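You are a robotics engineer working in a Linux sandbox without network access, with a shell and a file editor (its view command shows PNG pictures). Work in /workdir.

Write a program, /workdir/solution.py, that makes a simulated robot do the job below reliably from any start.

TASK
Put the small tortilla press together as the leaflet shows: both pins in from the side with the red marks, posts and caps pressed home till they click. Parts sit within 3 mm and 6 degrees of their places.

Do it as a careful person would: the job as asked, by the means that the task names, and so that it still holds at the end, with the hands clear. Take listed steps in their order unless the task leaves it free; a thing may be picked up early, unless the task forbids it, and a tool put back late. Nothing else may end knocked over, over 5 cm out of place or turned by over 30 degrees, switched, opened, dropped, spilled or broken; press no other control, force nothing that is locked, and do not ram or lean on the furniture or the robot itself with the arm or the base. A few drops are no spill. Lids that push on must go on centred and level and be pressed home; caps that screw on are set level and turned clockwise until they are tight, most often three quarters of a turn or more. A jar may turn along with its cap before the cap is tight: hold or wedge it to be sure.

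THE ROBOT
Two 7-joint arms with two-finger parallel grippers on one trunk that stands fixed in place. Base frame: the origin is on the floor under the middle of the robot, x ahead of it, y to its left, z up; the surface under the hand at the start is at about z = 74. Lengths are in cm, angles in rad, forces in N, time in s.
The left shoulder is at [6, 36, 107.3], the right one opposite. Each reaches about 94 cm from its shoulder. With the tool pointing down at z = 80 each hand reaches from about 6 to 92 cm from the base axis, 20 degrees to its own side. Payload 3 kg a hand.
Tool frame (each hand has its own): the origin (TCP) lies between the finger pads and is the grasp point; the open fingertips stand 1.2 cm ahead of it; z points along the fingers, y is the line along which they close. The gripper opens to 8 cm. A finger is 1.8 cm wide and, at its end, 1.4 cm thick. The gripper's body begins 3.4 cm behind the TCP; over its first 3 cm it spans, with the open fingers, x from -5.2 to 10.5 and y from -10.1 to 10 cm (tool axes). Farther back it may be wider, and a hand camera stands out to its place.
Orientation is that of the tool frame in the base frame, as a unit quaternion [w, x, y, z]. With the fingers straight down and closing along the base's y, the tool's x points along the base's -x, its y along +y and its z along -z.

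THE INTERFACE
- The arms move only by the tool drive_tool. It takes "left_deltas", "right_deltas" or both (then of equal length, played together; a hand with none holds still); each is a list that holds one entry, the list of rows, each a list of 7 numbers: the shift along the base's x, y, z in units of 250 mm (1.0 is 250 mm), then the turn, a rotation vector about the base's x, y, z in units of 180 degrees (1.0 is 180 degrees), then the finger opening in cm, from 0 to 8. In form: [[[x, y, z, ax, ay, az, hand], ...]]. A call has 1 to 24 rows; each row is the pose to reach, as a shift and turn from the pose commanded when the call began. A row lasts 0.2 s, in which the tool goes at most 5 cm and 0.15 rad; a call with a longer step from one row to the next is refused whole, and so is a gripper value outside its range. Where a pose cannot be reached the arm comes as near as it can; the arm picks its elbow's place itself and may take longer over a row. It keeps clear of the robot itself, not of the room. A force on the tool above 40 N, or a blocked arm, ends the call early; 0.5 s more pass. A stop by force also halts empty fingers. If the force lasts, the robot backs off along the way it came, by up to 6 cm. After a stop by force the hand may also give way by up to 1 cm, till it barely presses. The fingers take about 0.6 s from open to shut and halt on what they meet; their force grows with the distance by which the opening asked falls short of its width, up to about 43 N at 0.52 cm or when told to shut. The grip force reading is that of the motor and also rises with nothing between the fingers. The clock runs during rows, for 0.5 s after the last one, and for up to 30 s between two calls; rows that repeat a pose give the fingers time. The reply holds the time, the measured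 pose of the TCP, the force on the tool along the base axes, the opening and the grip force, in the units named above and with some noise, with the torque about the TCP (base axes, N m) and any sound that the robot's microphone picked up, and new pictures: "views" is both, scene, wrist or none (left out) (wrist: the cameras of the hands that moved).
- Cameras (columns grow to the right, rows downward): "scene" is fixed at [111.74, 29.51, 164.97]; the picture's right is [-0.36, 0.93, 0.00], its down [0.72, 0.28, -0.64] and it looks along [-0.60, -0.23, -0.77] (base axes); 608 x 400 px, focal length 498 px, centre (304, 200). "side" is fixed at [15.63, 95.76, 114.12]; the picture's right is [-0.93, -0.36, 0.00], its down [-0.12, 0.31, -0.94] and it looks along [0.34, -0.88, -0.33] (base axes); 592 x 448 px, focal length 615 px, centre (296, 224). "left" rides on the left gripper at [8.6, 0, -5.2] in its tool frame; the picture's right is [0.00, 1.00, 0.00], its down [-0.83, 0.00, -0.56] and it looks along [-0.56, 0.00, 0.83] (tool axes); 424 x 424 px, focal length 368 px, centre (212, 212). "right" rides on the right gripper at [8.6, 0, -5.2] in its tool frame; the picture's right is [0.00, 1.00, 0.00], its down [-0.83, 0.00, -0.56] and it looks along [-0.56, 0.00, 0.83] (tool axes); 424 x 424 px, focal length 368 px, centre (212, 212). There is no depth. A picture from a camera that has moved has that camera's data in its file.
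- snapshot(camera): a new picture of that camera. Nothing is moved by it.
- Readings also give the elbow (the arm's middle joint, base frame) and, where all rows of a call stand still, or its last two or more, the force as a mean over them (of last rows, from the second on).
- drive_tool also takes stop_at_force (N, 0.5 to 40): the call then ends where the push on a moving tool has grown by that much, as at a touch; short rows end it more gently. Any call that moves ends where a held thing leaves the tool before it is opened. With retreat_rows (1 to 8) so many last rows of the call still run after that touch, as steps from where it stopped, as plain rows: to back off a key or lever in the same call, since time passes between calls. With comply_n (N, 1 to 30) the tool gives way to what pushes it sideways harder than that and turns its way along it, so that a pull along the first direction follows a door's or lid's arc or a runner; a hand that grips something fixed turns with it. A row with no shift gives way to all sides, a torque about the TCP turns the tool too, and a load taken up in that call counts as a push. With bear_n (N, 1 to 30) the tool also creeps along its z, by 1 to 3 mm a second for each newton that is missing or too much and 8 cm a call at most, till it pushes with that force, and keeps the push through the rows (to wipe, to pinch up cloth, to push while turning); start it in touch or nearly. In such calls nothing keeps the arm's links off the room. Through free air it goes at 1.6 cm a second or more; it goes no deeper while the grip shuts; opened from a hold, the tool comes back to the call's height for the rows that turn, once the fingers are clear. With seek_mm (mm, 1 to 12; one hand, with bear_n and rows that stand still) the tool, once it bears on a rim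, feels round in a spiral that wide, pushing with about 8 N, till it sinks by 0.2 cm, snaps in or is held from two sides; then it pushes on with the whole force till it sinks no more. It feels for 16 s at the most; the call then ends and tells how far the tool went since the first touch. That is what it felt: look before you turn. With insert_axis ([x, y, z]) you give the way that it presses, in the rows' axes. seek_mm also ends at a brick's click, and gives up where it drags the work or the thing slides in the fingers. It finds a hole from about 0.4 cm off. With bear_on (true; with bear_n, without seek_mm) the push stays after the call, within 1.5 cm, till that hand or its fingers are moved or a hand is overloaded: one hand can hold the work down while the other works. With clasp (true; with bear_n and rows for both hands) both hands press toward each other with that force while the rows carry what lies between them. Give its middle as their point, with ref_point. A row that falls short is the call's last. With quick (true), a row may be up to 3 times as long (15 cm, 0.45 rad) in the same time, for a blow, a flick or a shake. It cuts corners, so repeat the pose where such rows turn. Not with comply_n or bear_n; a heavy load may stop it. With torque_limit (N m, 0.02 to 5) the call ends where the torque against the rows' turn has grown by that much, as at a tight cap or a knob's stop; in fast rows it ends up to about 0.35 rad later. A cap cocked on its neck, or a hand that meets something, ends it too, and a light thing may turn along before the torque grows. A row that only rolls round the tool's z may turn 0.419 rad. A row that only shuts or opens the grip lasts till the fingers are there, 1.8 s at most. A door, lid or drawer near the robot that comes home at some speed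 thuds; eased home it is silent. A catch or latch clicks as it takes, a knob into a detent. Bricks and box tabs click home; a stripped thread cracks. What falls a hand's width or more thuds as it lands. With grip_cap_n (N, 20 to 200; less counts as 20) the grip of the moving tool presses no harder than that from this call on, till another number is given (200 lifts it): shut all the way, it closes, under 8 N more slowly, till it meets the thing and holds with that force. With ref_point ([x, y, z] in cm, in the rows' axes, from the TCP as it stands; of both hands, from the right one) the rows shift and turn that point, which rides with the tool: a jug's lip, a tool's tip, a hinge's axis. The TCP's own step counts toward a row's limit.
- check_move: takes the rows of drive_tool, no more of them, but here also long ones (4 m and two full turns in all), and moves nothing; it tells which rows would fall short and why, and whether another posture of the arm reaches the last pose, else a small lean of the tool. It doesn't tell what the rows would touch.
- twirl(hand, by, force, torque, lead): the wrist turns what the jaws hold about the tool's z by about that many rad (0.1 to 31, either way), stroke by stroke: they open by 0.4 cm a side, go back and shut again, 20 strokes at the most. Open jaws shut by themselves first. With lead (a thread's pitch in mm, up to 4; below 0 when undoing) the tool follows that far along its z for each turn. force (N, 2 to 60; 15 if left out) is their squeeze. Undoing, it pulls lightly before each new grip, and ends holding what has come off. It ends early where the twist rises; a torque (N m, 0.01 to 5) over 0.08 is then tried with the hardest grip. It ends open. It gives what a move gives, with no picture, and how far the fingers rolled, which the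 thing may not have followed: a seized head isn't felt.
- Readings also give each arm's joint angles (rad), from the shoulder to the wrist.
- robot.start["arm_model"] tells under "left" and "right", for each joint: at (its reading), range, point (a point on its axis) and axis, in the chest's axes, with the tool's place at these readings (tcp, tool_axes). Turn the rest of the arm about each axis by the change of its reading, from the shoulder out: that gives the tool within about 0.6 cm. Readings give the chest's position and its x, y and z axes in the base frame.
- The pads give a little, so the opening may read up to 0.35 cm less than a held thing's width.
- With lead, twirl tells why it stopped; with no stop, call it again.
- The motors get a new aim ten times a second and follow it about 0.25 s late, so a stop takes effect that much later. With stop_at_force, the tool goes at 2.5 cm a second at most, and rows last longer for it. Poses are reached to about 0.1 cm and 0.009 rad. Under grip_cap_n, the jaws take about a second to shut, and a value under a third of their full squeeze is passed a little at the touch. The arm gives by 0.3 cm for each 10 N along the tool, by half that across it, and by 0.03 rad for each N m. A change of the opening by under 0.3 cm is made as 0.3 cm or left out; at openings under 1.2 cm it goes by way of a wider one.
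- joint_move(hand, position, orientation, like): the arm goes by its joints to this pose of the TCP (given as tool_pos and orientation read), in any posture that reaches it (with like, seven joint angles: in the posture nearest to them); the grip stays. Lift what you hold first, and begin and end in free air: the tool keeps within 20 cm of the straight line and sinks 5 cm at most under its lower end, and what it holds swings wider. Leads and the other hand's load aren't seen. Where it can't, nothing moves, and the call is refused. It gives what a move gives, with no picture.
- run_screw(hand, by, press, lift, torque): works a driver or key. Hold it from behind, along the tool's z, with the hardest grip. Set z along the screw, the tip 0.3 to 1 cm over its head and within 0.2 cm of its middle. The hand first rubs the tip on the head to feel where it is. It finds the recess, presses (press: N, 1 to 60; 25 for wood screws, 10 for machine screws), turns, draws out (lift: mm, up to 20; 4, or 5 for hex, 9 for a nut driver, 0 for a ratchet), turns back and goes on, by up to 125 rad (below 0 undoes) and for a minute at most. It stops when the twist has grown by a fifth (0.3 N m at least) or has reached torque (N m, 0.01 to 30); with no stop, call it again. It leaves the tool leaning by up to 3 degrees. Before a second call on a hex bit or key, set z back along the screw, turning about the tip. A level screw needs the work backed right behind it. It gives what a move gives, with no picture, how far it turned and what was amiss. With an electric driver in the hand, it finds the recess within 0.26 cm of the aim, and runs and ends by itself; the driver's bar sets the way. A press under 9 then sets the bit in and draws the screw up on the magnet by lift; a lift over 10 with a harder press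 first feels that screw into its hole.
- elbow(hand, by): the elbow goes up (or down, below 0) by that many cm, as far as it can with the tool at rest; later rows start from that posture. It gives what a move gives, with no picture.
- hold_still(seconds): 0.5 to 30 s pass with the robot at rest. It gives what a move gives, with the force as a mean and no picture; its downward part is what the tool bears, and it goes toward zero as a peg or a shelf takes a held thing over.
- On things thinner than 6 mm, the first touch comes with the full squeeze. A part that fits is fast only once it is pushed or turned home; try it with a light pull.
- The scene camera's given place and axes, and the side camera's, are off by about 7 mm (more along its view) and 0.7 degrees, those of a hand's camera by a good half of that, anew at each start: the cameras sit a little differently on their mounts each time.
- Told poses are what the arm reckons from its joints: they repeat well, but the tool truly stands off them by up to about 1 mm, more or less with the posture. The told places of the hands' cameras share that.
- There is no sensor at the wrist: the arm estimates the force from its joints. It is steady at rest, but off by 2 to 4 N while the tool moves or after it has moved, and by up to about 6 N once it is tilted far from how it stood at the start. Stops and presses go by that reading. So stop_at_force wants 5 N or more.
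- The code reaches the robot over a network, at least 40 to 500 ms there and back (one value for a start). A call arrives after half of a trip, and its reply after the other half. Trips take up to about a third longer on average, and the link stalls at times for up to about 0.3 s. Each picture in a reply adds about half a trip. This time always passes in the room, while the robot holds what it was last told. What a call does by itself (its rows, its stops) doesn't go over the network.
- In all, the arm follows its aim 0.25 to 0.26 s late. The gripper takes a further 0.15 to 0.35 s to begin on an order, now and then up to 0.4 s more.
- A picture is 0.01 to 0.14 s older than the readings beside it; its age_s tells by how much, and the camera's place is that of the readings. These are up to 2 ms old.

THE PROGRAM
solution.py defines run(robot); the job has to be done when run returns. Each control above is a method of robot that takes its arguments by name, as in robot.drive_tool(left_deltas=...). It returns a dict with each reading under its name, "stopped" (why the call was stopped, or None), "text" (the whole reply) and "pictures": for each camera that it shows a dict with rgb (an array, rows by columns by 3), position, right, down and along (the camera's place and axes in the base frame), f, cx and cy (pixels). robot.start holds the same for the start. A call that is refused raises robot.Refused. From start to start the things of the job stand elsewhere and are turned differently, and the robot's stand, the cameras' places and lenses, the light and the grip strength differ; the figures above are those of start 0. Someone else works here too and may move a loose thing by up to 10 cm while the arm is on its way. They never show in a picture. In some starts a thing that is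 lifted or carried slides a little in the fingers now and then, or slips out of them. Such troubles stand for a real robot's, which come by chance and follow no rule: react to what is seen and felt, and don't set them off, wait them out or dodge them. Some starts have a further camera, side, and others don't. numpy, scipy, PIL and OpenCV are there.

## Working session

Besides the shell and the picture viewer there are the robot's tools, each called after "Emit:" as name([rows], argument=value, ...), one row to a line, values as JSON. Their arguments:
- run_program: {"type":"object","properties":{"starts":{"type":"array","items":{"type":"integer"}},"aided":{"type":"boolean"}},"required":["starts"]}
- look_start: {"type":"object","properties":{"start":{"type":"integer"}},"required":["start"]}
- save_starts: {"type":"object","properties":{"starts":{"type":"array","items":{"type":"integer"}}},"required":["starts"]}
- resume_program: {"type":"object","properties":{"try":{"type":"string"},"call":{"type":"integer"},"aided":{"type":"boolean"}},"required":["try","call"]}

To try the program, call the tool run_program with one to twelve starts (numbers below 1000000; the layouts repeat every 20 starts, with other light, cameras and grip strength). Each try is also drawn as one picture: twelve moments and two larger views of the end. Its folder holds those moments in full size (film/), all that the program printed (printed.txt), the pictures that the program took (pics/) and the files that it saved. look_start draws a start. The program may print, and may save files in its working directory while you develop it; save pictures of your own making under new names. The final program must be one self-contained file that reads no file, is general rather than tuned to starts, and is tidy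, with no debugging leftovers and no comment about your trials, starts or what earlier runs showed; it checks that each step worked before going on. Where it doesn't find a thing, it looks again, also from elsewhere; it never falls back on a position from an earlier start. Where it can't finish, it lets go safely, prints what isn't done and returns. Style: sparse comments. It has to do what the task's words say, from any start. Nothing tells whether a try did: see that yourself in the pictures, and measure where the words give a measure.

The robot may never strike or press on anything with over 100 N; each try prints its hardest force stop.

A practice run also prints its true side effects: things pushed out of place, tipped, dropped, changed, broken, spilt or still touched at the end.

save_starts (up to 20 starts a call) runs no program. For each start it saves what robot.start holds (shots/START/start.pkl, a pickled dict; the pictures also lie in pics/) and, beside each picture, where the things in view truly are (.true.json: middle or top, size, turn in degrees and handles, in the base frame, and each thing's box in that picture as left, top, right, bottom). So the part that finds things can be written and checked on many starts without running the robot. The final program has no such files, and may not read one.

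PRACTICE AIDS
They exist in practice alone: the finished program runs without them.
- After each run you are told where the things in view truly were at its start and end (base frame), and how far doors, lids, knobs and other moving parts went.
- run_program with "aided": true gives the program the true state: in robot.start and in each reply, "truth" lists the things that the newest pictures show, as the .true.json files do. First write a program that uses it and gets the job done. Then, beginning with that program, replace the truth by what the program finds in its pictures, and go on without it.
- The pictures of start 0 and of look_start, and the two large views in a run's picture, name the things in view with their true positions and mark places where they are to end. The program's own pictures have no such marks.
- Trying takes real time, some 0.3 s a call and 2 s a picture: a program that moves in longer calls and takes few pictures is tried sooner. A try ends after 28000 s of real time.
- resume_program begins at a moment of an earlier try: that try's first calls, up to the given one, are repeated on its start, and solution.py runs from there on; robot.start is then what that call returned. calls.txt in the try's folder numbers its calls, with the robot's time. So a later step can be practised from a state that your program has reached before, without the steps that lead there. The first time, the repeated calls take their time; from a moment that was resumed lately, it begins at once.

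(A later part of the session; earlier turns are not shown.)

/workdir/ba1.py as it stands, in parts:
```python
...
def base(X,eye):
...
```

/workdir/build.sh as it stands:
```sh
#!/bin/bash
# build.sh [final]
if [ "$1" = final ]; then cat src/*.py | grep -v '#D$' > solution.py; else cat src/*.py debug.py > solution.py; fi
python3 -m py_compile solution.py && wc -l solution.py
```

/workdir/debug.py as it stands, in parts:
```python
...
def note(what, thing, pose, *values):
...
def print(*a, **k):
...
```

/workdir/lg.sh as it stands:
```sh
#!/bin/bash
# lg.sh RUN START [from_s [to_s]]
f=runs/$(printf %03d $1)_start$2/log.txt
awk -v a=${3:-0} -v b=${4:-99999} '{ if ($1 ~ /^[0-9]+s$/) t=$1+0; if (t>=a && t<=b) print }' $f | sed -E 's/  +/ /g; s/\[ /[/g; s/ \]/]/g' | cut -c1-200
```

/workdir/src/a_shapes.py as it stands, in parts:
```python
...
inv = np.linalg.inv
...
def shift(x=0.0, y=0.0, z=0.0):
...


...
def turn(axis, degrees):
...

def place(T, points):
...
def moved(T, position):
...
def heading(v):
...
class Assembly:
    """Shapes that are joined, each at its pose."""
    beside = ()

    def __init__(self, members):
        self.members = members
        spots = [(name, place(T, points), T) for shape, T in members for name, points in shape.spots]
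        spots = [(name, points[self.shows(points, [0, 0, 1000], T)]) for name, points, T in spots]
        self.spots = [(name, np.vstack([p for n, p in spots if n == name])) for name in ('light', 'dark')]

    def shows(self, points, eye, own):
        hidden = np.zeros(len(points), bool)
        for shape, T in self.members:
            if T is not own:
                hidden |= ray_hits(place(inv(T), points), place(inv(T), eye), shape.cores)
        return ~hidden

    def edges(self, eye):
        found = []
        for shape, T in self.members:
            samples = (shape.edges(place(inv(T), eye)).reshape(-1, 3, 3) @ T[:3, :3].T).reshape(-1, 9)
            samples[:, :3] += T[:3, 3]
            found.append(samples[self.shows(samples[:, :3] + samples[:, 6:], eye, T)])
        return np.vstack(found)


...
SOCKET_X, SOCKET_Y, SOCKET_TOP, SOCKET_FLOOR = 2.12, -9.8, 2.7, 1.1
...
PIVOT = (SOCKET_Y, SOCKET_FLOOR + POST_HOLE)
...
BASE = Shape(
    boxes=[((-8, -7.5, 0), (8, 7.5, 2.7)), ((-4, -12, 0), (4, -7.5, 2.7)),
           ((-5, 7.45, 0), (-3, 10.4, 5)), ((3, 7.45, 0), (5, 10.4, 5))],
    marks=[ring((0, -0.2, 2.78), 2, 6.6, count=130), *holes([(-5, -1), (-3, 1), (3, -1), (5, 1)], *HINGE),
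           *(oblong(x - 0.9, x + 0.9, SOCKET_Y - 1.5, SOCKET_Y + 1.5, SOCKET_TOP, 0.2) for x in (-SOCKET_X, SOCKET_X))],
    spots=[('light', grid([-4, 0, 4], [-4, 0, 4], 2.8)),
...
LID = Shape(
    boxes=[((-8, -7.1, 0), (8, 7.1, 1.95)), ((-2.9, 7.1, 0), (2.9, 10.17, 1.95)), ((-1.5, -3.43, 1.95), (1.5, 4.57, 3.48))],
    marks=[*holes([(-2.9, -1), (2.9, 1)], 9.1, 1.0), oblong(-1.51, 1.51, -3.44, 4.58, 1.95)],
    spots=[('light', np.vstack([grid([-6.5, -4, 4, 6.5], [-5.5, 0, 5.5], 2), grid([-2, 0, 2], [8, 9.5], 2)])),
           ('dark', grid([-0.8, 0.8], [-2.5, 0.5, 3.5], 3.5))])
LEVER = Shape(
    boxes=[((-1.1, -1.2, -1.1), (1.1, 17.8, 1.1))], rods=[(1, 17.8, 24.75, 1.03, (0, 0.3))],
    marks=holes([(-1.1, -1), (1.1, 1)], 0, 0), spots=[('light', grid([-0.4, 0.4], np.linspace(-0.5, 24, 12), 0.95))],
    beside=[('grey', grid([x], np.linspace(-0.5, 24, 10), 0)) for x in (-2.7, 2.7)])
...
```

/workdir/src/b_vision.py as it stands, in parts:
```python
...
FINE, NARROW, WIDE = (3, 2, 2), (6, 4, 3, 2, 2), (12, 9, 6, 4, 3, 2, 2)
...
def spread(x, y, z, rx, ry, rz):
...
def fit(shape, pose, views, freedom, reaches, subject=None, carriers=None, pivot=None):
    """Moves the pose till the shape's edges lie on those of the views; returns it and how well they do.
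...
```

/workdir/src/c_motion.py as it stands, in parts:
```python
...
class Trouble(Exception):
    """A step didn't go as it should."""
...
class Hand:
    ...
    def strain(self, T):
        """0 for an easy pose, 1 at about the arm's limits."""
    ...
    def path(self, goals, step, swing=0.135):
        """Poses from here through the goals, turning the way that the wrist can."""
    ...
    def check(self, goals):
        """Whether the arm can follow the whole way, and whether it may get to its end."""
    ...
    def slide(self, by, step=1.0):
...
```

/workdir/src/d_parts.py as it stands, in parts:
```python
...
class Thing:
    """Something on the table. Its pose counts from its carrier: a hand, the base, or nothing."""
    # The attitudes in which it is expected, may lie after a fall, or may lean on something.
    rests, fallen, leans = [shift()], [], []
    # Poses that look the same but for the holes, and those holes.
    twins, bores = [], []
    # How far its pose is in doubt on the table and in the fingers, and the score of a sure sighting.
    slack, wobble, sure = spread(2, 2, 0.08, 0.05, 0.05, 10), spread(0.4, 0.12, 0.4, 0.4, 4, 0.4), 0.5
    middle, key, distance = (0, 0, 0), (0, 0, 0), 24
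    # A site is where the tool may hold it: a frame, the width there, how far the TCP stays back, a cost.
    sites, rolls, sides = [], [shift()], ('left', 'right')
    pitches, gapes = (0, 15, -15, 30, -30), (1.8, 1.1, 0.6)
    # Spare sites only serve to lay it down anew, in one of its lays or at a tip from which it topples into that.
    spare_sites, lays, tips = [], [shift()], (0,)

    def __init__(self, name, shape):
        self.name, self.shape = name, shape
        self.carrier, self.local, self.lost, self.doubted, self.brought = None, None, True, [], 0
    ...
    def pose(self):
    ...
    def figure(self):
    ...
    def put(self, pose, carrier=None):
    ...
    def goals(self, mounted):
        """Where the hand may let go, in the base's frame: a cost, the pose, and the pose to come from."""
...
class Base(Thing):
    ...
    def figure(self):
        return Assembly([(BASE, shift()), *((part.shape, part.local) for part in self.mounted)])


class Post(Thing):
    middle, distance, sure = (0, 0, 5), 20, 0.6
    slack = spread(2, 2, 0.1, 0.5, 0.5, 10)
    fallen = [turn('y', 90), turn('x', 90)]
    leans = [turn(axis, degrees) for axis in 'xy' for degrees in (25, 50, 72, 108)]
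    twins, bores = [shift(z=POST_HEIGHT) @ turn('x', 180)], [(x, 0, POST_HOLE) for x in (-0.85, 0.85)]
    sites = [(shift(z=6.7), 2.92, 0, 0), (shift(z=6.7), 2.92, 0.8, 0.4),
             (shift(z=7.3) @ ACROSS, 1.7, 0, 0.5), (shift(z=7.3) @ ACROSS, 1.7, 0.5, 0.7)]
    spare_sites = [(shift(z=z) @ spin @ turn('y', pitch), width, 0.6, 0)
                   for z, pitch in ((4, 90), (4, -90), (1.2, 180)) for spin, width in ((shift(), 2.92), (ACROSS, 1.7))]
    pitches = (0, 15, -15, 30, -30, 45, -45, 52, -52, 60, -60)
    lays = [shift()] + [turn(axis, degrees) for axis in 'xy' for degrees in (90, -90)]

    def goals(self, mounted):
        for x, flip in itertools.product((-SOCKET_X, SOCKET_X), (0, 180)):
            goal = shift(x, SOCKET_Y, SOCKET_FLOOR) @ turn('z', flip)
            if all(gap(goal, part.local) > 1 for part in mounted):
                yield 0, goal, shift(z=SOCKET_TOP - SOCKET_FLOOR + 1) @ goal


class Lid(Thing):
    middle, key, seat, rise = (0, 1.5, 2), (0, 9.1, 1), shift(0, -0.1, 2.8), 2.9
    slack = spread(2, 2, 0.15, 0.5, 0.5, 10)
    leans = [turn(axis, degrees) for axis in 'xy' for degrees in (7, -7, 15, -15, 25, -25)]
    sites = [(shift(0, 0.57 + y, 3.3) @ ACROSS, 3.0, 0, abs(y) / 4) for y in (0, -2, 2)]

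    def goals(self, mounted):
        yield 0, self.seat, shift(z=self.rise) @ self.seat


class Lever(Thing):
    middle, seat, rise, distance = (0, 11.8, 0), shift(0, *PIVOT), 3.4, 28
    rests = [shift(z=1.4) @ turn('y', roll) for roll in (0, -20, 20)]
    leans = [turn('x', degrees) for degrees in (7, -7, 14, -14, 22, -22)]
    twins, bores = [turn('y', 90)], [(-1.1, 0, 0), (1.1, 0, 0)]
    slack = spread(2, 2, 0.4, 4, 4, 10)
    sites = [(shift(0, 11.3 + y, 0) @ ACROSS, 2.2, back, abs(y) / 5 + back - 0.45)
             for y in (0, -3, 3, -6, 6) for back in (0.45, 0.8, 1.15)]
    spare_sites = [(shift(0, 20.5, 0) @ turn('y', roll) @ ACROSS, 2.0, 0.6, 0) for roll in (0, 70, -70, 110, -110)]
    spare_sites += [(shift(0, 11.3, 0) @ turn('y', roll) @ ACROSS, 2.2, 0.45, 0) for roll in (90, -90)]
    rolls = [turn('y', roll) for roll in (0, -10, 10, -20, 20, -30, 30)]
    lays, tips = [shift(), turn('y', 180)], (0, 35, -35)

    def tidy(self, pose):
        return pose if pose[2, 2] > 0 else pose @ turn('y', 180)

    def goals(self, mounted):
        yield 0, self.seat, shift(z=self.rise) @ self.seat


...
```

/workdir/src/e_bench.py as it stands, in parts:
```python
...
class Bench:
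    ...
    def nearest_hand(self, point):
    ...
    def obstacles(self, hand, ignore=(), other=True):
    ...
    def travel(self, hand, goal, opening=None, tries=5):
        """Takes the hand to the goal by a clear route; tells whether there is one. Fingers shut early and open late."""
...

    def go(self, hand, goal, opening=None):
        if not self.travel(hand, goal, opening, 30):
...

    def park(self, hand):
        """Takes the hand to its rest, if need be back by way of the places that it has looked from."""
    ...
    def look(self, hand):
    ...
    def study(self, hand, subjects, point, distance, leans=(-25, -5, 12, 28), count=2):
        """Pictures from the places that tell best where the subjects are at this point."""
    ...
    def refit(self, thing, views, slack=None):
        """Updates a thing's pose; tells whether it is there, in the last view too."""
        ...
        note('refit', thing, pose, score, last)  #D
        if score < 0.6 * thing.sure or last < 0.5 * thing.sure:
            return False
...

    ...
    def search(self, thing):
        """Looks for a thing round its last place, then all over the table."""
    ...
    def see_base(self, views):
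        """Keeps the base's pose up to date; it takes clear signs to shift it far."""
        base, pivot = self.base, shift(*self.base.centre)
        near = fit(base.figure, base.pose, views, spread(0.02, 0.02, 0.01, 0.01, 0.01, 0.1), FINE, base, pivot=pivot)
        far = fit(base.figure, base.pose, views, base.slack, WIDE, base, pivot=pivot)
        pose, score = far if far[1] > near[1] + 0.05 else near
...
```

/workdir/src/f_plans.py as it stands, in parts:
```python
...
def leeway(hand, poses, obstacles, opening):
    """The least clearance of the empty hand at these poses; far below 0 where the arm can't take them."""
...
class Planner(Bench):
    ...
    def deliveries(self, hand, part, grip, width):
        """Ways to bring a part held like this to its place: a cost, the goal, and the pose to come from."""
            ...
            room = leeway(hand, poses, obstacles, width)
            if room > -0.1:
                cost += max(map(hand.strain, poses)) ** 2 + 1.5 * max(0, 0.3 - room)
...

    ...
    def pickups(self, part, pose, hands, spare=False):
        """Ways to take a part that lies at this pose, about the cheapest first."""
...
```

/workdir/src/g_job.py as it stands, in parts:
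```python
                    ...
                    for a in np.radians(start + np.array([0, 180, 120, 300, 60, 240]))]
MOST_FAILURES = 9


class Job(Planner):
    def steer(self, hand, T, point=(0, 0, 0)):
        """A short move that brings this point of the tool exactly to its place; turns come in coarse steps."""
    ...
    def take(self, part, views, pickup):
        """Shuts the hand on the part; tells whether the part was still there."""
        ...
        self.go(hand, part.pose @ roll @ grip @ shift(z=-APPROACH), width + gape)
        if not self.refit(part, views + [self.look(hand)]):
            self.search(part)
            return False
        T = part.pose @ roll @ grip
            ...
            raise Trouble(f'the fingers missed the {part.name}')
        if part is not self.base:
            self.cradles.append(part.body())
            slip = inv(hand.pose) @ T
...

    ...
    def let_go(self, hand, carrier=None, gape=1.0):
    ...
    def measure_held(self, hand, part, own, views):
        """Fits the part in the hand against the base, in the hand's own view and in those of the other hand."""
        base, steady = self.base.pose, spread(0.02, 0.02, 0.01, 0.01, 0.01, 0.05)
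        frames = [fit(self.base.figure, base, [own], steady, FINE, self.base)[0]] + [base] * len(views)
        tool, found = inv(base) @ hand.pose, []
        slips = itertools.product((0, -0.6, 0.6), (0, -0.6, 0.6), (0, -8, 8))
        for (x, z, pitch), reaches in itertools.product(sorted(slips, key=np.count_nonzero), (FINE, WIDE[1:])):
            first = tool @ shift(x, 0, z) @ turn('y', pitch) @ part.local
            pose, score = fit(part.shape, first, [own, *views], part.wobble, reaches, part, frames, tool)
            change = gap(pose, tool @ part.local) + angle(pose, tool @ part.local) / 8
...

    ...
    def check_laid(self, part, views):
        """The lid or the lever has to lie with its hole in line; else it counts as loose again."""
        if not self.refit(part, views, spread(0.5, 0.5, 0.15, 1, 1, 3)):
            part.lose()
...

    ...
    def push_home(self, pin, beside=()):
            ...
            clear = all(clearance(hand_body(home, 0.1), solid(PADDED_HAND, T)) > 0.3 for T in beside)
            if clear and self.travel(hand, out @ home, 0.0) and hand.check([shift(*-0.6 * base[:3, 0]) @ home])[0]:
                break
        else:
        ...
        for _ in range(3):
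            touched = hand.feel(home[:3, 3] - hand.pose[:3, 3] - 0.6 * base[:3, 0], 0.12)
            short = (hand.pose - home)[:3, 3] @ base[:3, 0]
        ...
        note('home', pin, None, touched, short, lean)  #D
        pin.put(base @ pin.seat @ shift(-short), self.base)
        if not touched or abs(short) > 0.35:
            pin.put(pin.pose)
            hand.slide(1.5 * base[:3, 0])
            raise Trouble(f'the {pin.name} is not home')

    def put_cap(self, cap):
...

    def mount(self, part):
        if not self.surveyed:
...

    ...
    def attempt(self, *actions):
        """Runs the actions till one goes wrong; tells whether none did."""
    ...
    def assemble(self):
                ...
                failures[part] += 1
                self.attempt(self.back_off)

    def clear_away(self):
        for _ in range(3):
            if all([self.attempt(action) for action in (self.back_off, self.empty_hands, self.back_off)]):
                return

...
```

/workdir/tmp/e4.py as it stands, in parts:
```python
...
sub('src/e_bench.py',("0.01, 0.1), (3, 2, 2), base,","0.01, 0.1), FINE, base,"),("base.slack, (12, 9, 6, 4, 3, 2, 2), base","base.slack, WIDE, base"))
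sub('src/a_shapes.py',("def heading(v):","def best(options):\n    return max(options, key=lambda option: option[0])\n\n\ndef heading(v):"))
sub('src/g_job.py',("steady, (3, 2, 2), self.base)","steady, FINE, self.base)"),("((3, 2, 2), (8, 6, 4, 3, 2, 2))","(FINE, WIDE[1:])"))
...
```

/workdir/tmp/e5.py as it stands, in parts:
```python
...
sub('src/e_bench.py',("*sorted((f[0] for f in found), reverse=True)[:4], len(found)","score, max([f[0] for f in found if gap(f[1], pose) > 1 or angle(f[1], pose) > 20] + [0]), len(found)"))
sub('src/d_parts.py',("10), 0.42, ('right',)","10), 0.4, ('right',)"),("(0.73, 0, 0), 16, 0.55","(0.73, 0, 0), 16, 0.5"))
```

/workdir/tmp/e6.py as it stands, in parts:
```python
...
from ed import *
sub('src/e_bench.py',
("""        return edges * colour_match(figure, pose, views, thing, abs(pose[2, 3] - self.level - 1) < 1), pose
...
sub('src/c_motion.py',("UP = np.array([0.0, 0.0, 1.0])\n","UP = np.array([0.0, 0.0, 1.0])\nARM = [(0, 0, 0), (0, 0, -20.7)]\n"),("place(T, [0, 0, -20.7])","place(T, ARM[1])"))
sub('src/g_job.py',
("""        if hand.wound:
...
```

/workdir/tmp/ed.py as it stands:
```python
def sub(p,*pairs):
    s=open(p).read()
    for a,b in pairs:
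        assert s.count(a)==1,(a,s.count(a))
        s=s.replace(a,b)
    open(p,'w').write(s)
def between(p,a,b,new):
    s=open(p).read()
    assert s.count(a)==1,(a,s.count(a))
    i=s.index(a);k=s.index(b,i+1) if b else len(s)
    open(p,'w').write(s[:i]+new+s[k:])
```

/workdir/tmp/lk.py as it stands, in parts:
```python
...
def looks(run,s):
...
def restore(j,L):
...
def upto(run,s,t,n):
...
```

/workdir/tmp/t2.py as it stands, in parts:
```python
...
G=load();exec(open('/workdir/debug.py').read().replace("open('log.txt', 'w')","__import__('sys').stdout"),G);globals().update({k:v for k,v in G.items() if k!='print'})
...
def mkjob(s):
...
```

View /workdir/tmp/a.png

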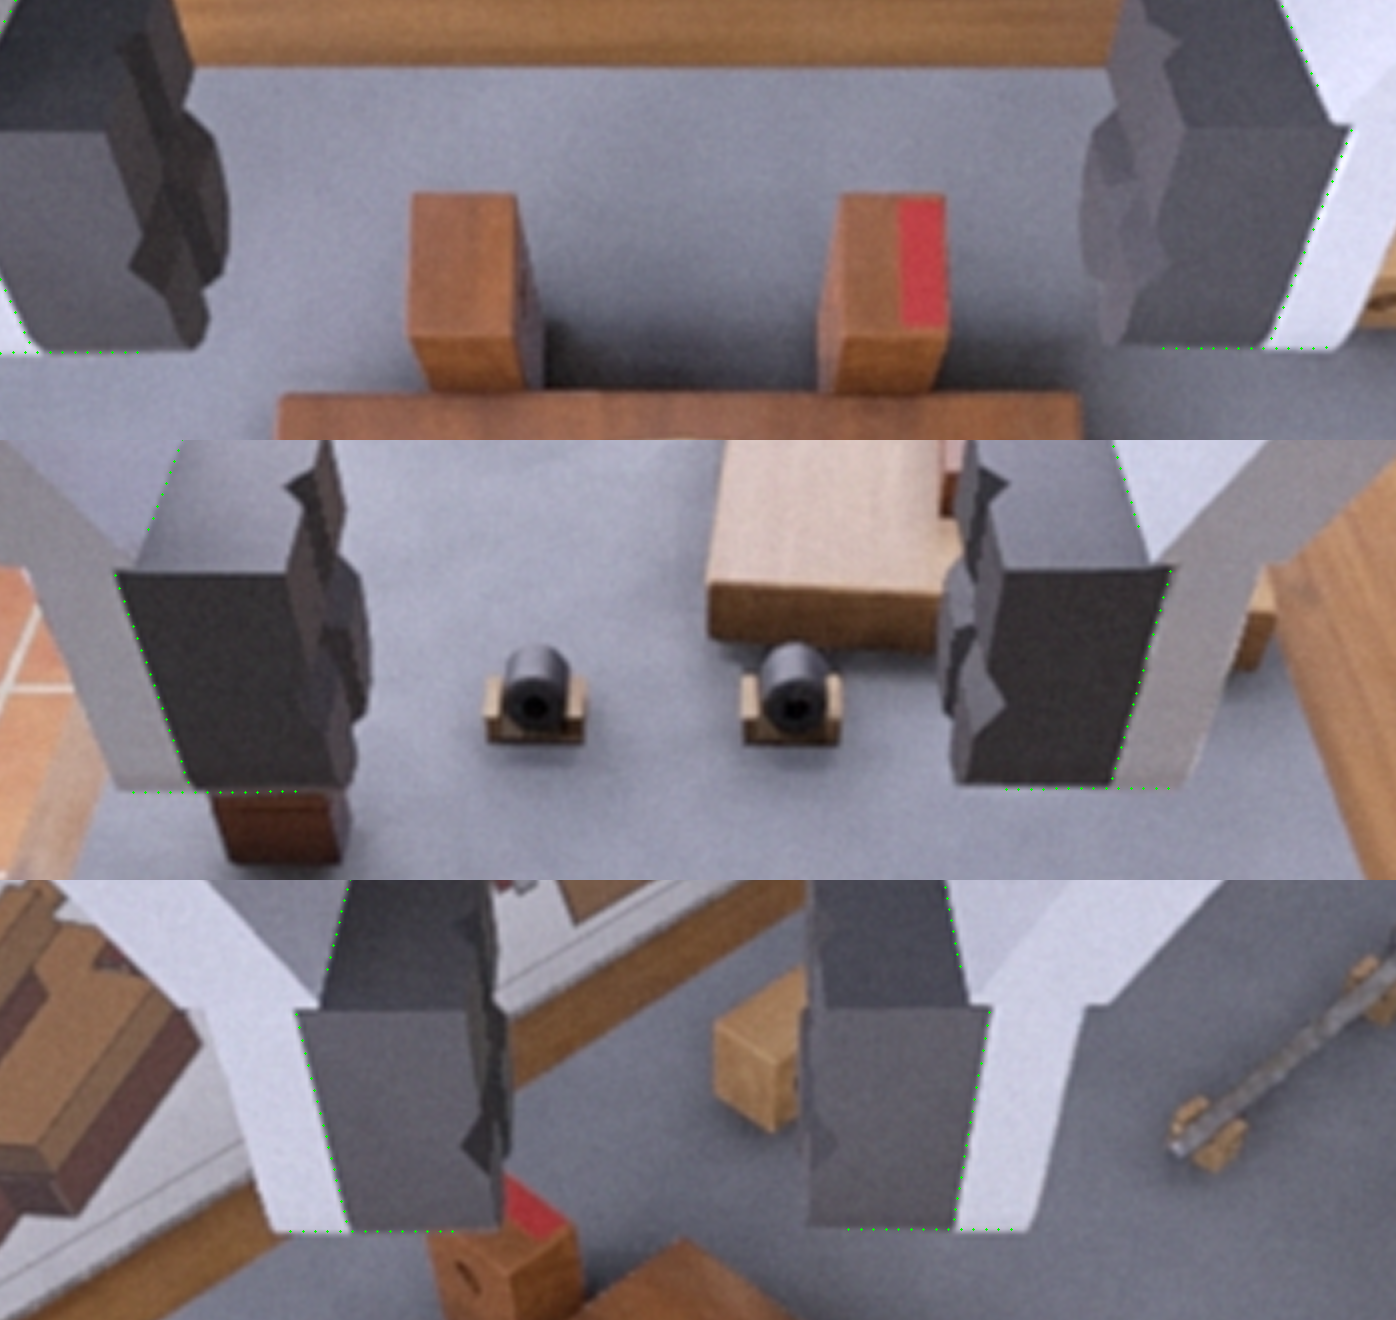

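```bash
cd /workdir && python3 - <<'E'
import sys; sys.path.insert(0,'tmp')
from ed import *
sub('src/a_shapes.py',('''    """Shapes that are joined, each at its pose."""
    beside = ()

    def __init__(self, members):
        self.members = members
''','''    """Shapes that are joined, each at its pose; screens are further ones that only hide them."""
    beside = ()

    def __init__(self, members, screens=()):
        self.members, self.screens = members, screens
'''),('''        for shape, T in self.members:
            if T is not own:''','''        for shape, T in (*self.members, *self.screens):
            if T is not own:'''))
sub('src/d_parts.py',('''        return Assembly([(BASE, shift()), *((part.shape, part.local) for part in self.mounted)])
''','''        return Assembly([(BASE, shift()), *((part.shape, part.local) for part in self.mounted)])

    @property
    def firm(self):
        """Its figure without the edges of the parts that have play."""
        members = self.figure.members
        return Assembly(*([m for m in members if (m[0] in (LID, LEVER)) == play] for play in (False, True)))
'''),
("    middle, key, distance = (0, 0, 0), (0, 0, 0), 24\n","    # Its middle, the point that has to fit, the distance to look from, and how far it can slide down in the fingers.\n    middle, key, distance, sag = (0, 0, 0), (0, 0, 0), 24, 0.6\n"),
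("    middle, distance, sure = (0, 0, 5), 20, 0.6","    middle, distance, sag, sure = (0, 0, 5), 20, 2.4, 0.6"),
("shift(z=SOCKET_TOP - SOCKET_FLOOR + 1) @ goal","shift(z=SOCKET_TOP - SOCKET_FLOOR + 2.4) @ goal"),
("    middle, key, seat, rise = (0, 1.5, 2), (0, 9.1, 1), shift(0, -0.1, 2.8), 2.9","    middle, key, sag, seat, rise = (0, 1.5, 2), (0, 9.1, 1), 1.2, shift(0, -0.1, 2.8), 2.9"),
("    middle, seat, rise, distance = (0, 11.8, 0), shift(0, *PIVOT), 3.4, 28","    middle, distance, sag, seat, rise = (0, 11.8, 0), 28, 1.2, shift(0, *PIVOT), 3.4"))
sub('src/e_bench.py',("        if score < 0.6 * thing.sure or last < 0.5 * thing.sure:","        if min(score, last) < 0.6 * thing.sure:"),
("near = fit(base.figure,","near = fit(base.firm,"),("far = fit(base.figure,","far = fit(base.firm,"),
('''    def go(self, hand, goal''','''    def reach_together(self, goals):
        """Whether the arms can take these poses, one for each hand, at the same time."""
        paths = [hand.path([goal], 100, 1.2) for hand, goal in zip(self.hands, goals)]
        count, rows = max(map(len, paths)), {}
        for hand, poses in zip(self.hands, paths):
            rows.update(hand.rows(poses + poses[-1:] * (count - len(poses)), hand.pose))
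        return f' {count} (row' not in self.robot.check_move(**rows)['text']

    def go(self, hand, goal'''))
sub('src/g_job.py',('''        if not self.refit(part, views + [self.look(hand)]):
            self.search(part)
            return False''','''        if not self.refit(part, views + [self.look(hand)]):
            return False'''),
("        if part is not self.base:\n","        if self.base not in (part, part.carrier):\n"),
("frames = [fit(self.base.figure,","frames = [fit(self.base.firm,"),
('''        slips = itertools.product((0, -0.6, 0.6), (0, -0.6, 0.6), (0, -8, 8))
        for (x, z, pitch), reaches in itertools.product(sorted(slips, key=np.count_nonzero), (FINE, WIDE[1:])):
            first = tool @ shift(x, 0, z) @ turn('y', pitch) @ part.local
''','''        slips = itertools.product((0, -0.6, 0.6), (*np.arange(0, part.sag + 0.1, 0.6), -0.6), (0, -8, 8))
        for (x, sag, pitch), reaches in itertools.product(slips, (FINE, WIDE[1:])):
            first = shift(z=-sag) @ tool @ shift(x) @ turn('y', pitch) @ part.local
'''),
('''            if clear and self.travel(hand, out @ home, 0.0) and hand.check([shift(*-0.6 * base[:3, 0]) @ home])[0]:
                break''','''            both = (self.reach_together([T, shift(*-0.8 * base[:3, 0]) @ home]) for T in beside or [self.left.pose])
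            if clear and self.travel(hand, out @ home, 0.0) and all(both):
                break'''),
("hand.pose[:3, 3] - 0.6 * base[:3, 0], 0.12)","hand.pose[:3, 3] - 1.1 * base[:3, 0], 0.12)"),
('''        pin.put(base @ pin.seat @ shift(-short), self.base)
        if not touched or abs(short) > 0.35:
            pin.put(pin.pose)
            hand.slide(1.5 * base[:3, 0])
            raise Trouble(f'the {pin.name} is not home')
''','''        if not (touched and -0.8 < short < 0.4):
            pin.put(base @ pin.seat @ shift(-max(short, 0)))
            hand.slide(2 * base[:3, 0])
            raise Trouble(f'the {pin.name} is not home')
        pin.put(base @ pin.seat, self.base)
'''),
('''    def mount(self, part):''','''    def straighten(self, part):
        """Pinned, the lid and the lever still have play: one that lies to a side is moved to the middle."""
        hand = self.nearest_hand(part.centre)
        self.park(hand.other)
        for _ in range(3):
            views = self.study(hand, [part, self.base], part.centre, 26)
            self.see_base(views)
            if not self.refit(part, views, PLAY):
                continue
            aside, pickup = place(part.local, part.middle)[0], next(self.pickups(part, part.pose, [hand]), None)
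            note('aside', part, None, aside)  #D
            if abs(aside) < 0.15:
                return
            change = self.base.pose @ shift(-part.local[0, 3]) @ moved(shift(), part.local[:3, 3])
            change = change @ turn('z', -heading(part.local[:3, 0])) @ shift(*-part.local[:3, 3]) @ inv(self.base.pose)
            if pickup and self.take(part, views, pickup):
                self.steer(hand, change @ hand.pose)
                self.let_go(hand)
                part.put(self.base.pose @ part.seat, self.base)
        raise Trouble(f'the {part.name} is not seen to lie straight')

    def mount(self, part):'''),
("spread(0.5, 0.5, 0.15, 1, 1, 3)","PLAY"),("MOST_FAILURES = 9\n","PLAY = spread(0.5, 0.5, 0.15, 1, 1, 3)\nMOST_FAILURES = 9\n"),
('''                self.attempt(self.back_off)

''','''                self.attempt(self.back_off)
        for part in () if self.missing else (self.lid, self.lever):
            if not self.attempt(lambda: self.straighten(part)):
                self.attempt(self.back_off)

'''))
between('src/g_job.py',"            change = self.base.pose @ shift(-part","            if pickup and self.take(part, views, pickup):\n                self.steer","""            straight = shift(0, *part.local[1:3, 3]) @ turn('z', -heading(part.local[:3, 0])) @ moved(part.local, 0)
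            change = self.base.pose @ straight @ inv(part.pose)
""")
E
./build.sh; cd tmp; cat > t14.py <<'E'
from lk import *
G['note']=lambda *a:None
j,V,Ls=upto(30,28,614,2);c=j.caps[0];h=j.left
for lid in (j.lid.local,j.lid.seat):
  j.lid.local=lid;print(lid[:3,3]);ob=j.obstacles(h,[c],other=False)
  for cost,goal,hover in c.goals([]):
    print(round(cost,2),[round(leeway(h,[j.base.pose@T@inv(c.local)],ob,1.7),2) for T in (goal,hover)],round(h.strain(j.base.pose@goal@inv(c.local)),2))
j,V,Ls=upto(30,38,200,3);p=j.posts[0];j.see_base(V[1:]);t0=time.time();j.measure_held(j.left,p,V[0],V[1:]);print(place(p.pose,(0,0,4.03)),time.time()-t0)
E
python3 t14.py; grep -h goal ../runs/030*/log.txt ../runs/024*/log.txt | grep cap | awk '{print $3,$(NF-2)}' | sort | uniq -c
```

```text
1937 solution.py
[ 0.09 -0.11  2.71]
0.0 [np.float64(-0.12), np.float64(-0.07)] 0
0.25 [np.float64(-0.08), np.float64(0.47)] 0
0.25 [np.float64(-0.41), np.float64(-0.13)] 0
0.5 [np.float64(0.1), np.float64(0.96)] 0.13
0.57 [np.float64(0.24), np.float64(1.08)] 0.23
0.63 [np.float64(0.16), np.float64(1.15)] 0.33
[ 0.  -0.1  2.8]
0.0 [np.float64(-0.18), np.float64(-0.12)] 0
0.25 [np.float64(-0.15), np.float64(0.4)] 0
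0.25 [np.float64(-0.49), np.float64(-0.17)] 0
0.5 [np.float64(0.02), np.float64(0.87)] 0.13
0.57 [np.float64(0.15), np.float64(0.99)] 0.23
0.63 [np.float64(0.16), np.float64(1.1)] 0.33
[37.85  7.56 81.12] 4.486549139022827
     10 long -34.0
     15 long -38.0
      1 long 0.0
      6 short -15.0
     18 short 0.0
```

```bash
cd /workdir/tmp; cat > t14.py <<'E'
from lk import *
import re,glob
G['note']=lambda *a:None
res={}
for d in sorted(glob.glob('/workdir/runs/030_*')+glob.glob('/workdir/runs/024_*')):
    run,s=map(int,re.findall(r'\d+',d.split('/')[-1]));Ls=looks(run,s);seen=set()
    for l in open(d+'/log.txt'):
        m=re.match(r"(\d+)s goal (.*?)  ",l)
        if not m or m[2] in seen: continue
        seen.add(m[2]);S=[L for L in Ls if L['reply']['time']<=int(m[1])+.6][-1];j=mkjob(s%20);v=restore(j,S)
        p=[x for x in j.parts if x.name==m[2]][0];h=p.carrier
        if h not in j.hands: continue
        D=j.deliveries(h,p,inv(p.local),h.opening);ob=j.obstacles(h,[p],other=False)
        res.setdefault(p.name,[]).append(round(float(leeway(h,[j.base.pose@T@inv(p.local) for T in D[0][1:]],ob,h.opening)),2))
for k,r in res.items(): print(k,sorted(r))
E
python3 t14.py
```

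```text
first post [3.82, 3.85, 3.88, 3.89, 3.89, 3.89, 3.9, 3.9, 3.9, 3.91, 3.91, 3.91, 3.93, 3.93, 3.94, 3.95, 3.95, 3.97]
second post [1.47, 1.49, 1.51, 1.52, 1.52, 1.53, 1.53, 1.54, 1.55, 1.55, 1.55, 1.58, 1.58, 1.58, 1.59, 1.6, 1.61, 1.63]
lid [0.25, 0.28, 0.31, 2.15, 2.16, 2.18, 2.18, 2.23, 2.23, 2.23, 2.24, 2.24, 2.24, 2.25, 2.26, 2.26, 2.26, 2.27]
long pin [0.28, 0.66, 0.67, 0.69, 0.69, 0.69, 0.71, 0.73, 0.76, 0.76, 0.76, 0.77, 0.77, 0.78, 0.82, 0.83, 0.87]
long pin's cap [-0.1, 0.04, 0.15, 0.17, 0.18, 0.18, 0.2, 0.21, 0.22, 0.22, 0.23, 0.25, 0.25, 0.26, 0.27, 0.27, 0.29]
lever [0.32, 0.33, 0.33, 0.33, 0.34, 0.35, 0.37, 0.38, 0.38, 0.39, 0.39, 0.4, 0.41, 0.42, 0.43, 0.47, 0.49]
short pin [0.47, 0.48, 0.48, 0.49, 0.49, 0.49, 0.49, 0.49, 0.5, 0.51, 0.51, 0.52, 0.52, 0.54, 0.55, 0.55]
short pin's cap [0.4, 0.41, 0.42, 0.42, 0.42, 0.43, 0.48, 0.49, 0.49, 0.49, 0.5, 0.5, 0.5, 0.51, 0.51, 0.51]
```

```bash
cd /workdir && sed -i 's/if room > -0.1:/if room > 0:/' src/f_plans.py && python3 resume.py 30 33 812
```

```text
1937 solution.py
try 030_start33 call 426 time 811.2
```

Emit:
resume_program(try="030_start33", call=426, aided=true)

```text
start 33: the program ran to its end; ended at 928 s after 79 calls; force stops 0; side effects: none; picture: runs/032_start33/film.png
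truly, at the start (base frame, cm): press base middle [41.7, 1.1, 77.7], turned -89.0 degrees; press lid middle [39.4, 37.6, 76.9], turned 178.0 degrees; press lever middle [53.9, -25.2, 76.9], turned -179.0 degrees; long hinge pin middle [44.8, -25.0, 76.2], turned -179.0 degrees; short lever pin middle [37.9, -26.8, 76.2], turned -179.0 degrees; press post middle [31.3, 15.0, 79.2], turned -89.0 degrees; press post middle [31.7, -13.0, 79.2], turned -89.0 degrees; pin cap middle [44.3, 20.2, 76.4], turned 1.0 degrees; pin cap middle [37.3, 20.1, 76.4], turned 1.0 degrees; grey work board middle [42.5, 1.2, 75.1], turned -89.0 degrees; tortilla press leaflet middle [72.6, -1.3, 87.3], turned -89.0 degrees
truly, at the end (base frame, cm): press base middle [38.9, 1.3, 77.7], turned -88.0 degrees; press lid middle [41.1, 1.3, 79.7], turned -88.0 degrees; press lever middle [41.7, 1.4, 82.6], turned -88.0 degrees; long hinge pin middle [48.7, 1.4, 79.0], turned -178.0 degrees; short lever pin middle [29.9, 0.8, 82.6], turned -178.0 degrees; press post middle [29.8, 3.1, 80.3], turned -88.0 degrees; press post middle [30.0, -1.1, 80.3], turned -88.0 degrees; pin cap middle [48.5, 7.6, 79.0], turned 2.0 degrees; pin cap middle [29.8, 5.0, 82.6], turned 2.0 degrees
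missing []
```

```bash
cd /workdir && ./lg.sh 32 33 830 | cut -c1-150; ./lg.sh 30 28 1620 | cut -c1-130; tail -3 runs/030_start28/calls.txt
```

```text
831s cap touch short pin's cap True 1.00 0.19 
833s gripped short pin's cap 1.66 1.70 
850s study short pin's cap 2 2 0.06 0.06 0.06 
854s see base @[38.84 1.24 77.95] -88 0.67 0.70 0.06 ERR [-0.06 -0.06 0.05] tilt 0
854s held short pin's cap @[29.65 7.29 83.64] -88 0.64 2 [-0.06 -0.05 0.07 | 0.0 -0.2 -0.1] ERR [-0.05 -0.01 -0.06] tilt 90
854s goal short pin's cap [-4.23 -9.80 7.40 | 0.0 0.0 0.0] 
865s home short pin True 0.05 30 
871s cap on short pin's cap 0.00 0.00 0.87 
886s press short pin's cap True 19.59 6 
892s head short pin's cap [5.98 -9.79 7.73] 
909s study lid 2 69 0.02 0.02 0.03 
909s see base @[38.9 1.33 77.96] -88 0.65 0.66 0.02 ERR [-0. 0.03 0.06] tilt 0
909s refit lid @[41.09 1.41 80.07] -88 0.65 0.64 ERR [0.02 0.11 0.09] tilt 0
909s aside lid -0.01 
919s study lever 2 64 0.03 0.02 0.02 
919s see base @[38.93 1.37 77.96] -88 0.66 0.66 0.01 ERR [0.03 0.07 0.06] tilt 0
919s refit lever @[41.71 1.52 82.67] -88 0.80 0.78 ERR [0.01 0.12 0.07] tilt 0
919s aside lever -0.06 
>> missing []
1621s gripped short pin's cap 1.70 1.70 
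1637s study short pin's cap 2 0 0.05 0.08 0.07 
1643s see base @[50.58 14.98 77.9] -89 0.38 0.42 0.31 ERR [-0.02 -0.02 0.] tilt 0
1643s held short pin's cap @[41.56 21.22 83.59] -89 0.45 54 [0.01 0.05 0.01 | -0.0 -1.1 -0.2] ERR [-0.04 0.02 -0.01] tilt 92
1643s goal short pin's cap [-4.23 -9.80 7.40 | 0.0 0.0 0.0] 
1655s home short pin True -0.00 22 
1663s cap on short pin's cap 0.00 0.00 0.85 
1682s press short pin's cap True 20.94 6 
1688s head short pin's cap [5.8 -9.75 7.97] 
1702s unwind left [-0.09 -0.46 -0.43 2.61 -0.23 0.97 -0.34] 
>> The press is together.
812 1707.9 s drive_tool
813 1708.3 s check_move
814 1709.3 s drive_tool
```

```bash
cd /workdir && python3 resume.py 30 28 1700 'j.caps[1].put(j.base.pose@j.caps[1].seat,j.base)'
```

```text
1937 solution.py
try 030_start28 call 775 time 1637.3
```

Emit:
resume_program(try="030_start28", call=814, aided=true)

```text
start 28: the program ran to its end; ended at 1787 s after 43 calls; force stops 0; side effects: none; picture: runs/033_start28/film.png
truly, at the start (base frame, cm): press base middle [55.6, 15.0, 77.7], turned -91.0 degrees; press lid middle [65.0, 45.7, 76.9], turned -5.0 degrees; press lever middle [67.2, -11.6, 76.9], turned 179.0 degrees; long hinge pin middle [58.1, -11.2, 76.2], turned 180.0 degrees; short lever pin middle [51.1, -12.8, 76.2], turned 180.0 degrees; press post middle [45.5, 29.1, 79.2], turned -91.0 degrees; press post middle [45.3, 1.1, 79.2], turned -91.0 degrees; pin cap middle [58.7, 34.0, 76.4], turned -1.0 degrees; pin cap middle [51.7, 34.0, 76.4], turned -1.0 degrees; grey work board middle [56.4, 15.0, 75.1], turned -91.0 degrees; tortilla press leaflet middle [85.8, 4.8, 87.3], turned -91.0 degrees
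truly, at the end (base frame, cm): press base middle [50.6, 15.0, 77.7], turned -90.0 degrees; press lid middle [52.9, 15.1, 79.7], turned -89.0 degrees; press lever middle [53.5, 15.0, 82.6], turned -90.0 degrees; long hinge pin middle [60.4, 14.9, 79.0], turned -179.0 degrees; short lever pin middle [41.6, 14.7, 82.6], turned -179.0 degrees; press post middle [41.6, 17.0, 80.3], turned -90.0 degrees; press post middle [41.6, 12.8, 80.3], turned -90.0 degrees; pin cap middle [60.3, 21.1, 79.0], turned 1.0 degrees; pin cap middle [41.6, 18.9, 82.6], turned 1.0 degrees
missing []
```

```bash
cd /workdir && ./lg.sh 33 28 | cut -c1-150
```

```text
1726s study lid 2 68 0.02 0.02 0.03 
1726s see base @[50.58 14.94 77.9] -89 0.64 0.64 0.01 ERR [-0.02 -0.06 -0.] tilt 0
1726s refit lid @[52.81 14.72 79.98] -88 0.72 0.73 ERR [-0.06 0.02 -0.] tilt 0
1726s aside lid 0.25 
1726s take lid left 0.01 0.14 3.00 1.80 
1736s refit lid @[52.77 14.73 79.96] -88 0.66 0.67 ERR [-0.1 0.03 -0.02] tilt 0
1743s gripped lid 2.98 3.00 
1762s study lid 2 68 0.02 0.02 0.03 
1762s see base @[50.55 14.95 77.89] -89 0.62 0.62 0.01 ERR [-0.05 -0.06 -0.01] tilt 0
1762s refit lid @[52.8 15.04 79.98] -89 0.76 0.74 ERR [-0.07 -0.06 0.] tilt 0
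1762s aside lid -0.06 
1773s study lever 2 78 0.03 0.02 0.03 
1773s see base @[50.57 14.93 77.89] -89 0.61 0.61 0.01 ERR [-0.04 -0.07 -0.01] tilt 0
1773s refit lever @[53.43 14.99 82.58] -90 0.74 0.68 ERR [-0.07 -0.01 -0.02] tilt 0
1773s aside lever -0.02 
>> missing []
```

```bash
cd /workdir && ./lg.sh 30 29 470 640 | cut -c1-190 | awk '/^ check/{c++; if(c>2) next} !/^ check/{c=0} {print}'; grep -n -i -E '40 N|limit|!' runs/030_start30/log.txt | head; ./lg.sh 30 30 | grep -E 'press|home|cap on|probe' | cut -c1-100; cut -d' ' -f3- runs/030_start30/calls.txt | sort | uniq -c
```

```text
475s cap on long pin's cap 0.00 0.00 0.75 
494s press long pin's cap True 18.28 7 
500s head long pin's cap [7.45 9.06 4.42] 
512s study lever 2 39 0.04 0.05 0.04 
512s find lever @[70.32 -2.19 76.34] 6 1.05 0.81 31 ERR [0.02 0.11 0.04] tilt 0
512s face lever 0.48 -0.37 
512s take lever right 1.56 10.82 2.20 1.80 
527s refit lever @[70.3 -2.19 76.35] 6 0.87 0.87 ERR [0. 0.11 0.05] tilt 0
534s gripped lever 2.18 2.20 
 check right fall short: row 4, 5, 6 (row 4: joint 1 at its end (1 is at the shoulder); short by 4.6 cm and 0.384 rad; another posture of the a
 check right fall short: row 4, 5, 6 (row 4: joint 1 at its end (1 is at the shoulder); short by 4.7 cm and 0.401 rad; another posture of the a
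>> Trouble: the right hand has no clear way.
 check right fall short: row 4, 5, 6 (row 4: joint 1 at its end (1 is at the shoulder); short by 4.6 cm and 0.384 rad; another posture of the a
 check right fall short: row 4, 5, 6 (row 4: joint 1 at its end (1 is at the shoulder); short by 4.6 cm and 0.401 rad; another posture of the a
>> Trouble: the right hand has no clear way.
543s set down lever @[64.53 -11.61 76.35] 0 [64.57 -23.41 76.34 | 0.0 -0.0 0.2] 0.14 ERR [-5.77 -9.31 0.05] tilt 0
565s study lever 2 54 0.02 0.03 0.03 
565s find lever @[64.23 -11.71 76.65] 0 1.00 0.80 31 ERR [0.03 -0.01 0.05] tilt 19
565s face lever 0.32 -0.39 
565s take lever right 1.53 9.50 2.20 1.80 
579s unwind right [-0.09 -0.46 -0.44 2.61 -0.23 0.96 -0.35] 
586s refit lever @[64.22 -11.71 76.65] 0 0.85 0.84 ERR [0.02 -0.01 0.05] tilt 19
592s gripped lever 2.19 2.20 
 check left fall short: row 3 (row 3: the arm would meet the other arm; short by 14.6 cm and 0.07 rad; no clear posture reaches the last pose 
 check left fall short: row 1, 2, 3 (row 1: the arm would meet the other arm; short by 3.7 cm and 0.314 rad; another posture of the arm reache
 ! 605s left [40.9 16. 94.71] ['short by 18.5']
 check left fall short: row 1, 2, 3 (row 1: the arm would meet the other arm; short by 5.7 cm and 0.367 rad; another posture of the arm reache
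 check left fall short: row 1, 2, 3 (row 1: the arm would meet the other arm; short by 5.7 cm and 0.367 rad; another posture of the arm reache
605s study lever 1 0 0.18 0.09 0.11 
609s see base @[55.59 12.35 77.94] -90 0.64 0.64 0.02 ERR [-0.01 -0.05 0.04] tilt 0
609s held lever @[58.32 12.32 86.19] -89 0.83 2 [0.10 -0.06 -0.15 | -0.5 -0.3 -0.5] ERR [-0.08 0.02 0.09] tilt 0
609s goal lever [0.00 -9.80 7.40 | 0.0 0.0 0.0] 
613s probe lever 0 0 0 1.26 -0.90 0.20 -2.00 
617s laid lever 0.00 0.03 -0.07 
635s study lever 2 65 0.05 0.03 0.06 
635s see base @[55.6 12.42 77.94] -90 0.71 0.72 0.01 ERR [-0. 0.02 0.04] tilt 0
635s refit lever @[58.53 12.46 82.62] -90 0.83 0.78 ERR [0.03 0.06 0.02] tilt 0
635s checked lever -0.08 0.13 -0.03 0.34 
159s probe first post 0.00 0.00 0 1.19 -0.30 -0.30 1.90 
166s press first post True 3.10 2 
240s probe second post 0.00 0.00 0 1.20 -0.60 0.20 1.20 
249s press second post True 19.50 4 
319s probe lid 0 0 0 1.30 1.00 2.80 -4.90 
404s probe long pin 0 0.00 0.00 1.31 -2.00 2.00 -0.60 
432s home long pin True -0.05 0 
502s home long pin True -0.04 12 
509s cap on long pin's cap 0.00 0.00 0.81 
528s press long pin's cap True 18.67 7 
592s probe lever 0 0 0 1.29 -0.70 1.70 -0.80 
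674s probe short pin 0 0.00 0.00 1.27 0.30 -0.10 0.70 
693s home short pin True -0.03 0 
771s home short pin True -0.03 22 
778s cap on short pin's cap 0.00 0.00 0.82 
791s press short pin's cap True 16.18 4 
>> The press is together.
    106 s check_move
    305 s drive_tool
      4 s joint_move
```

```bash
cd /workdir && ./build.sh && cp -r src old/src_033
```

```text
1937 solution.py
```

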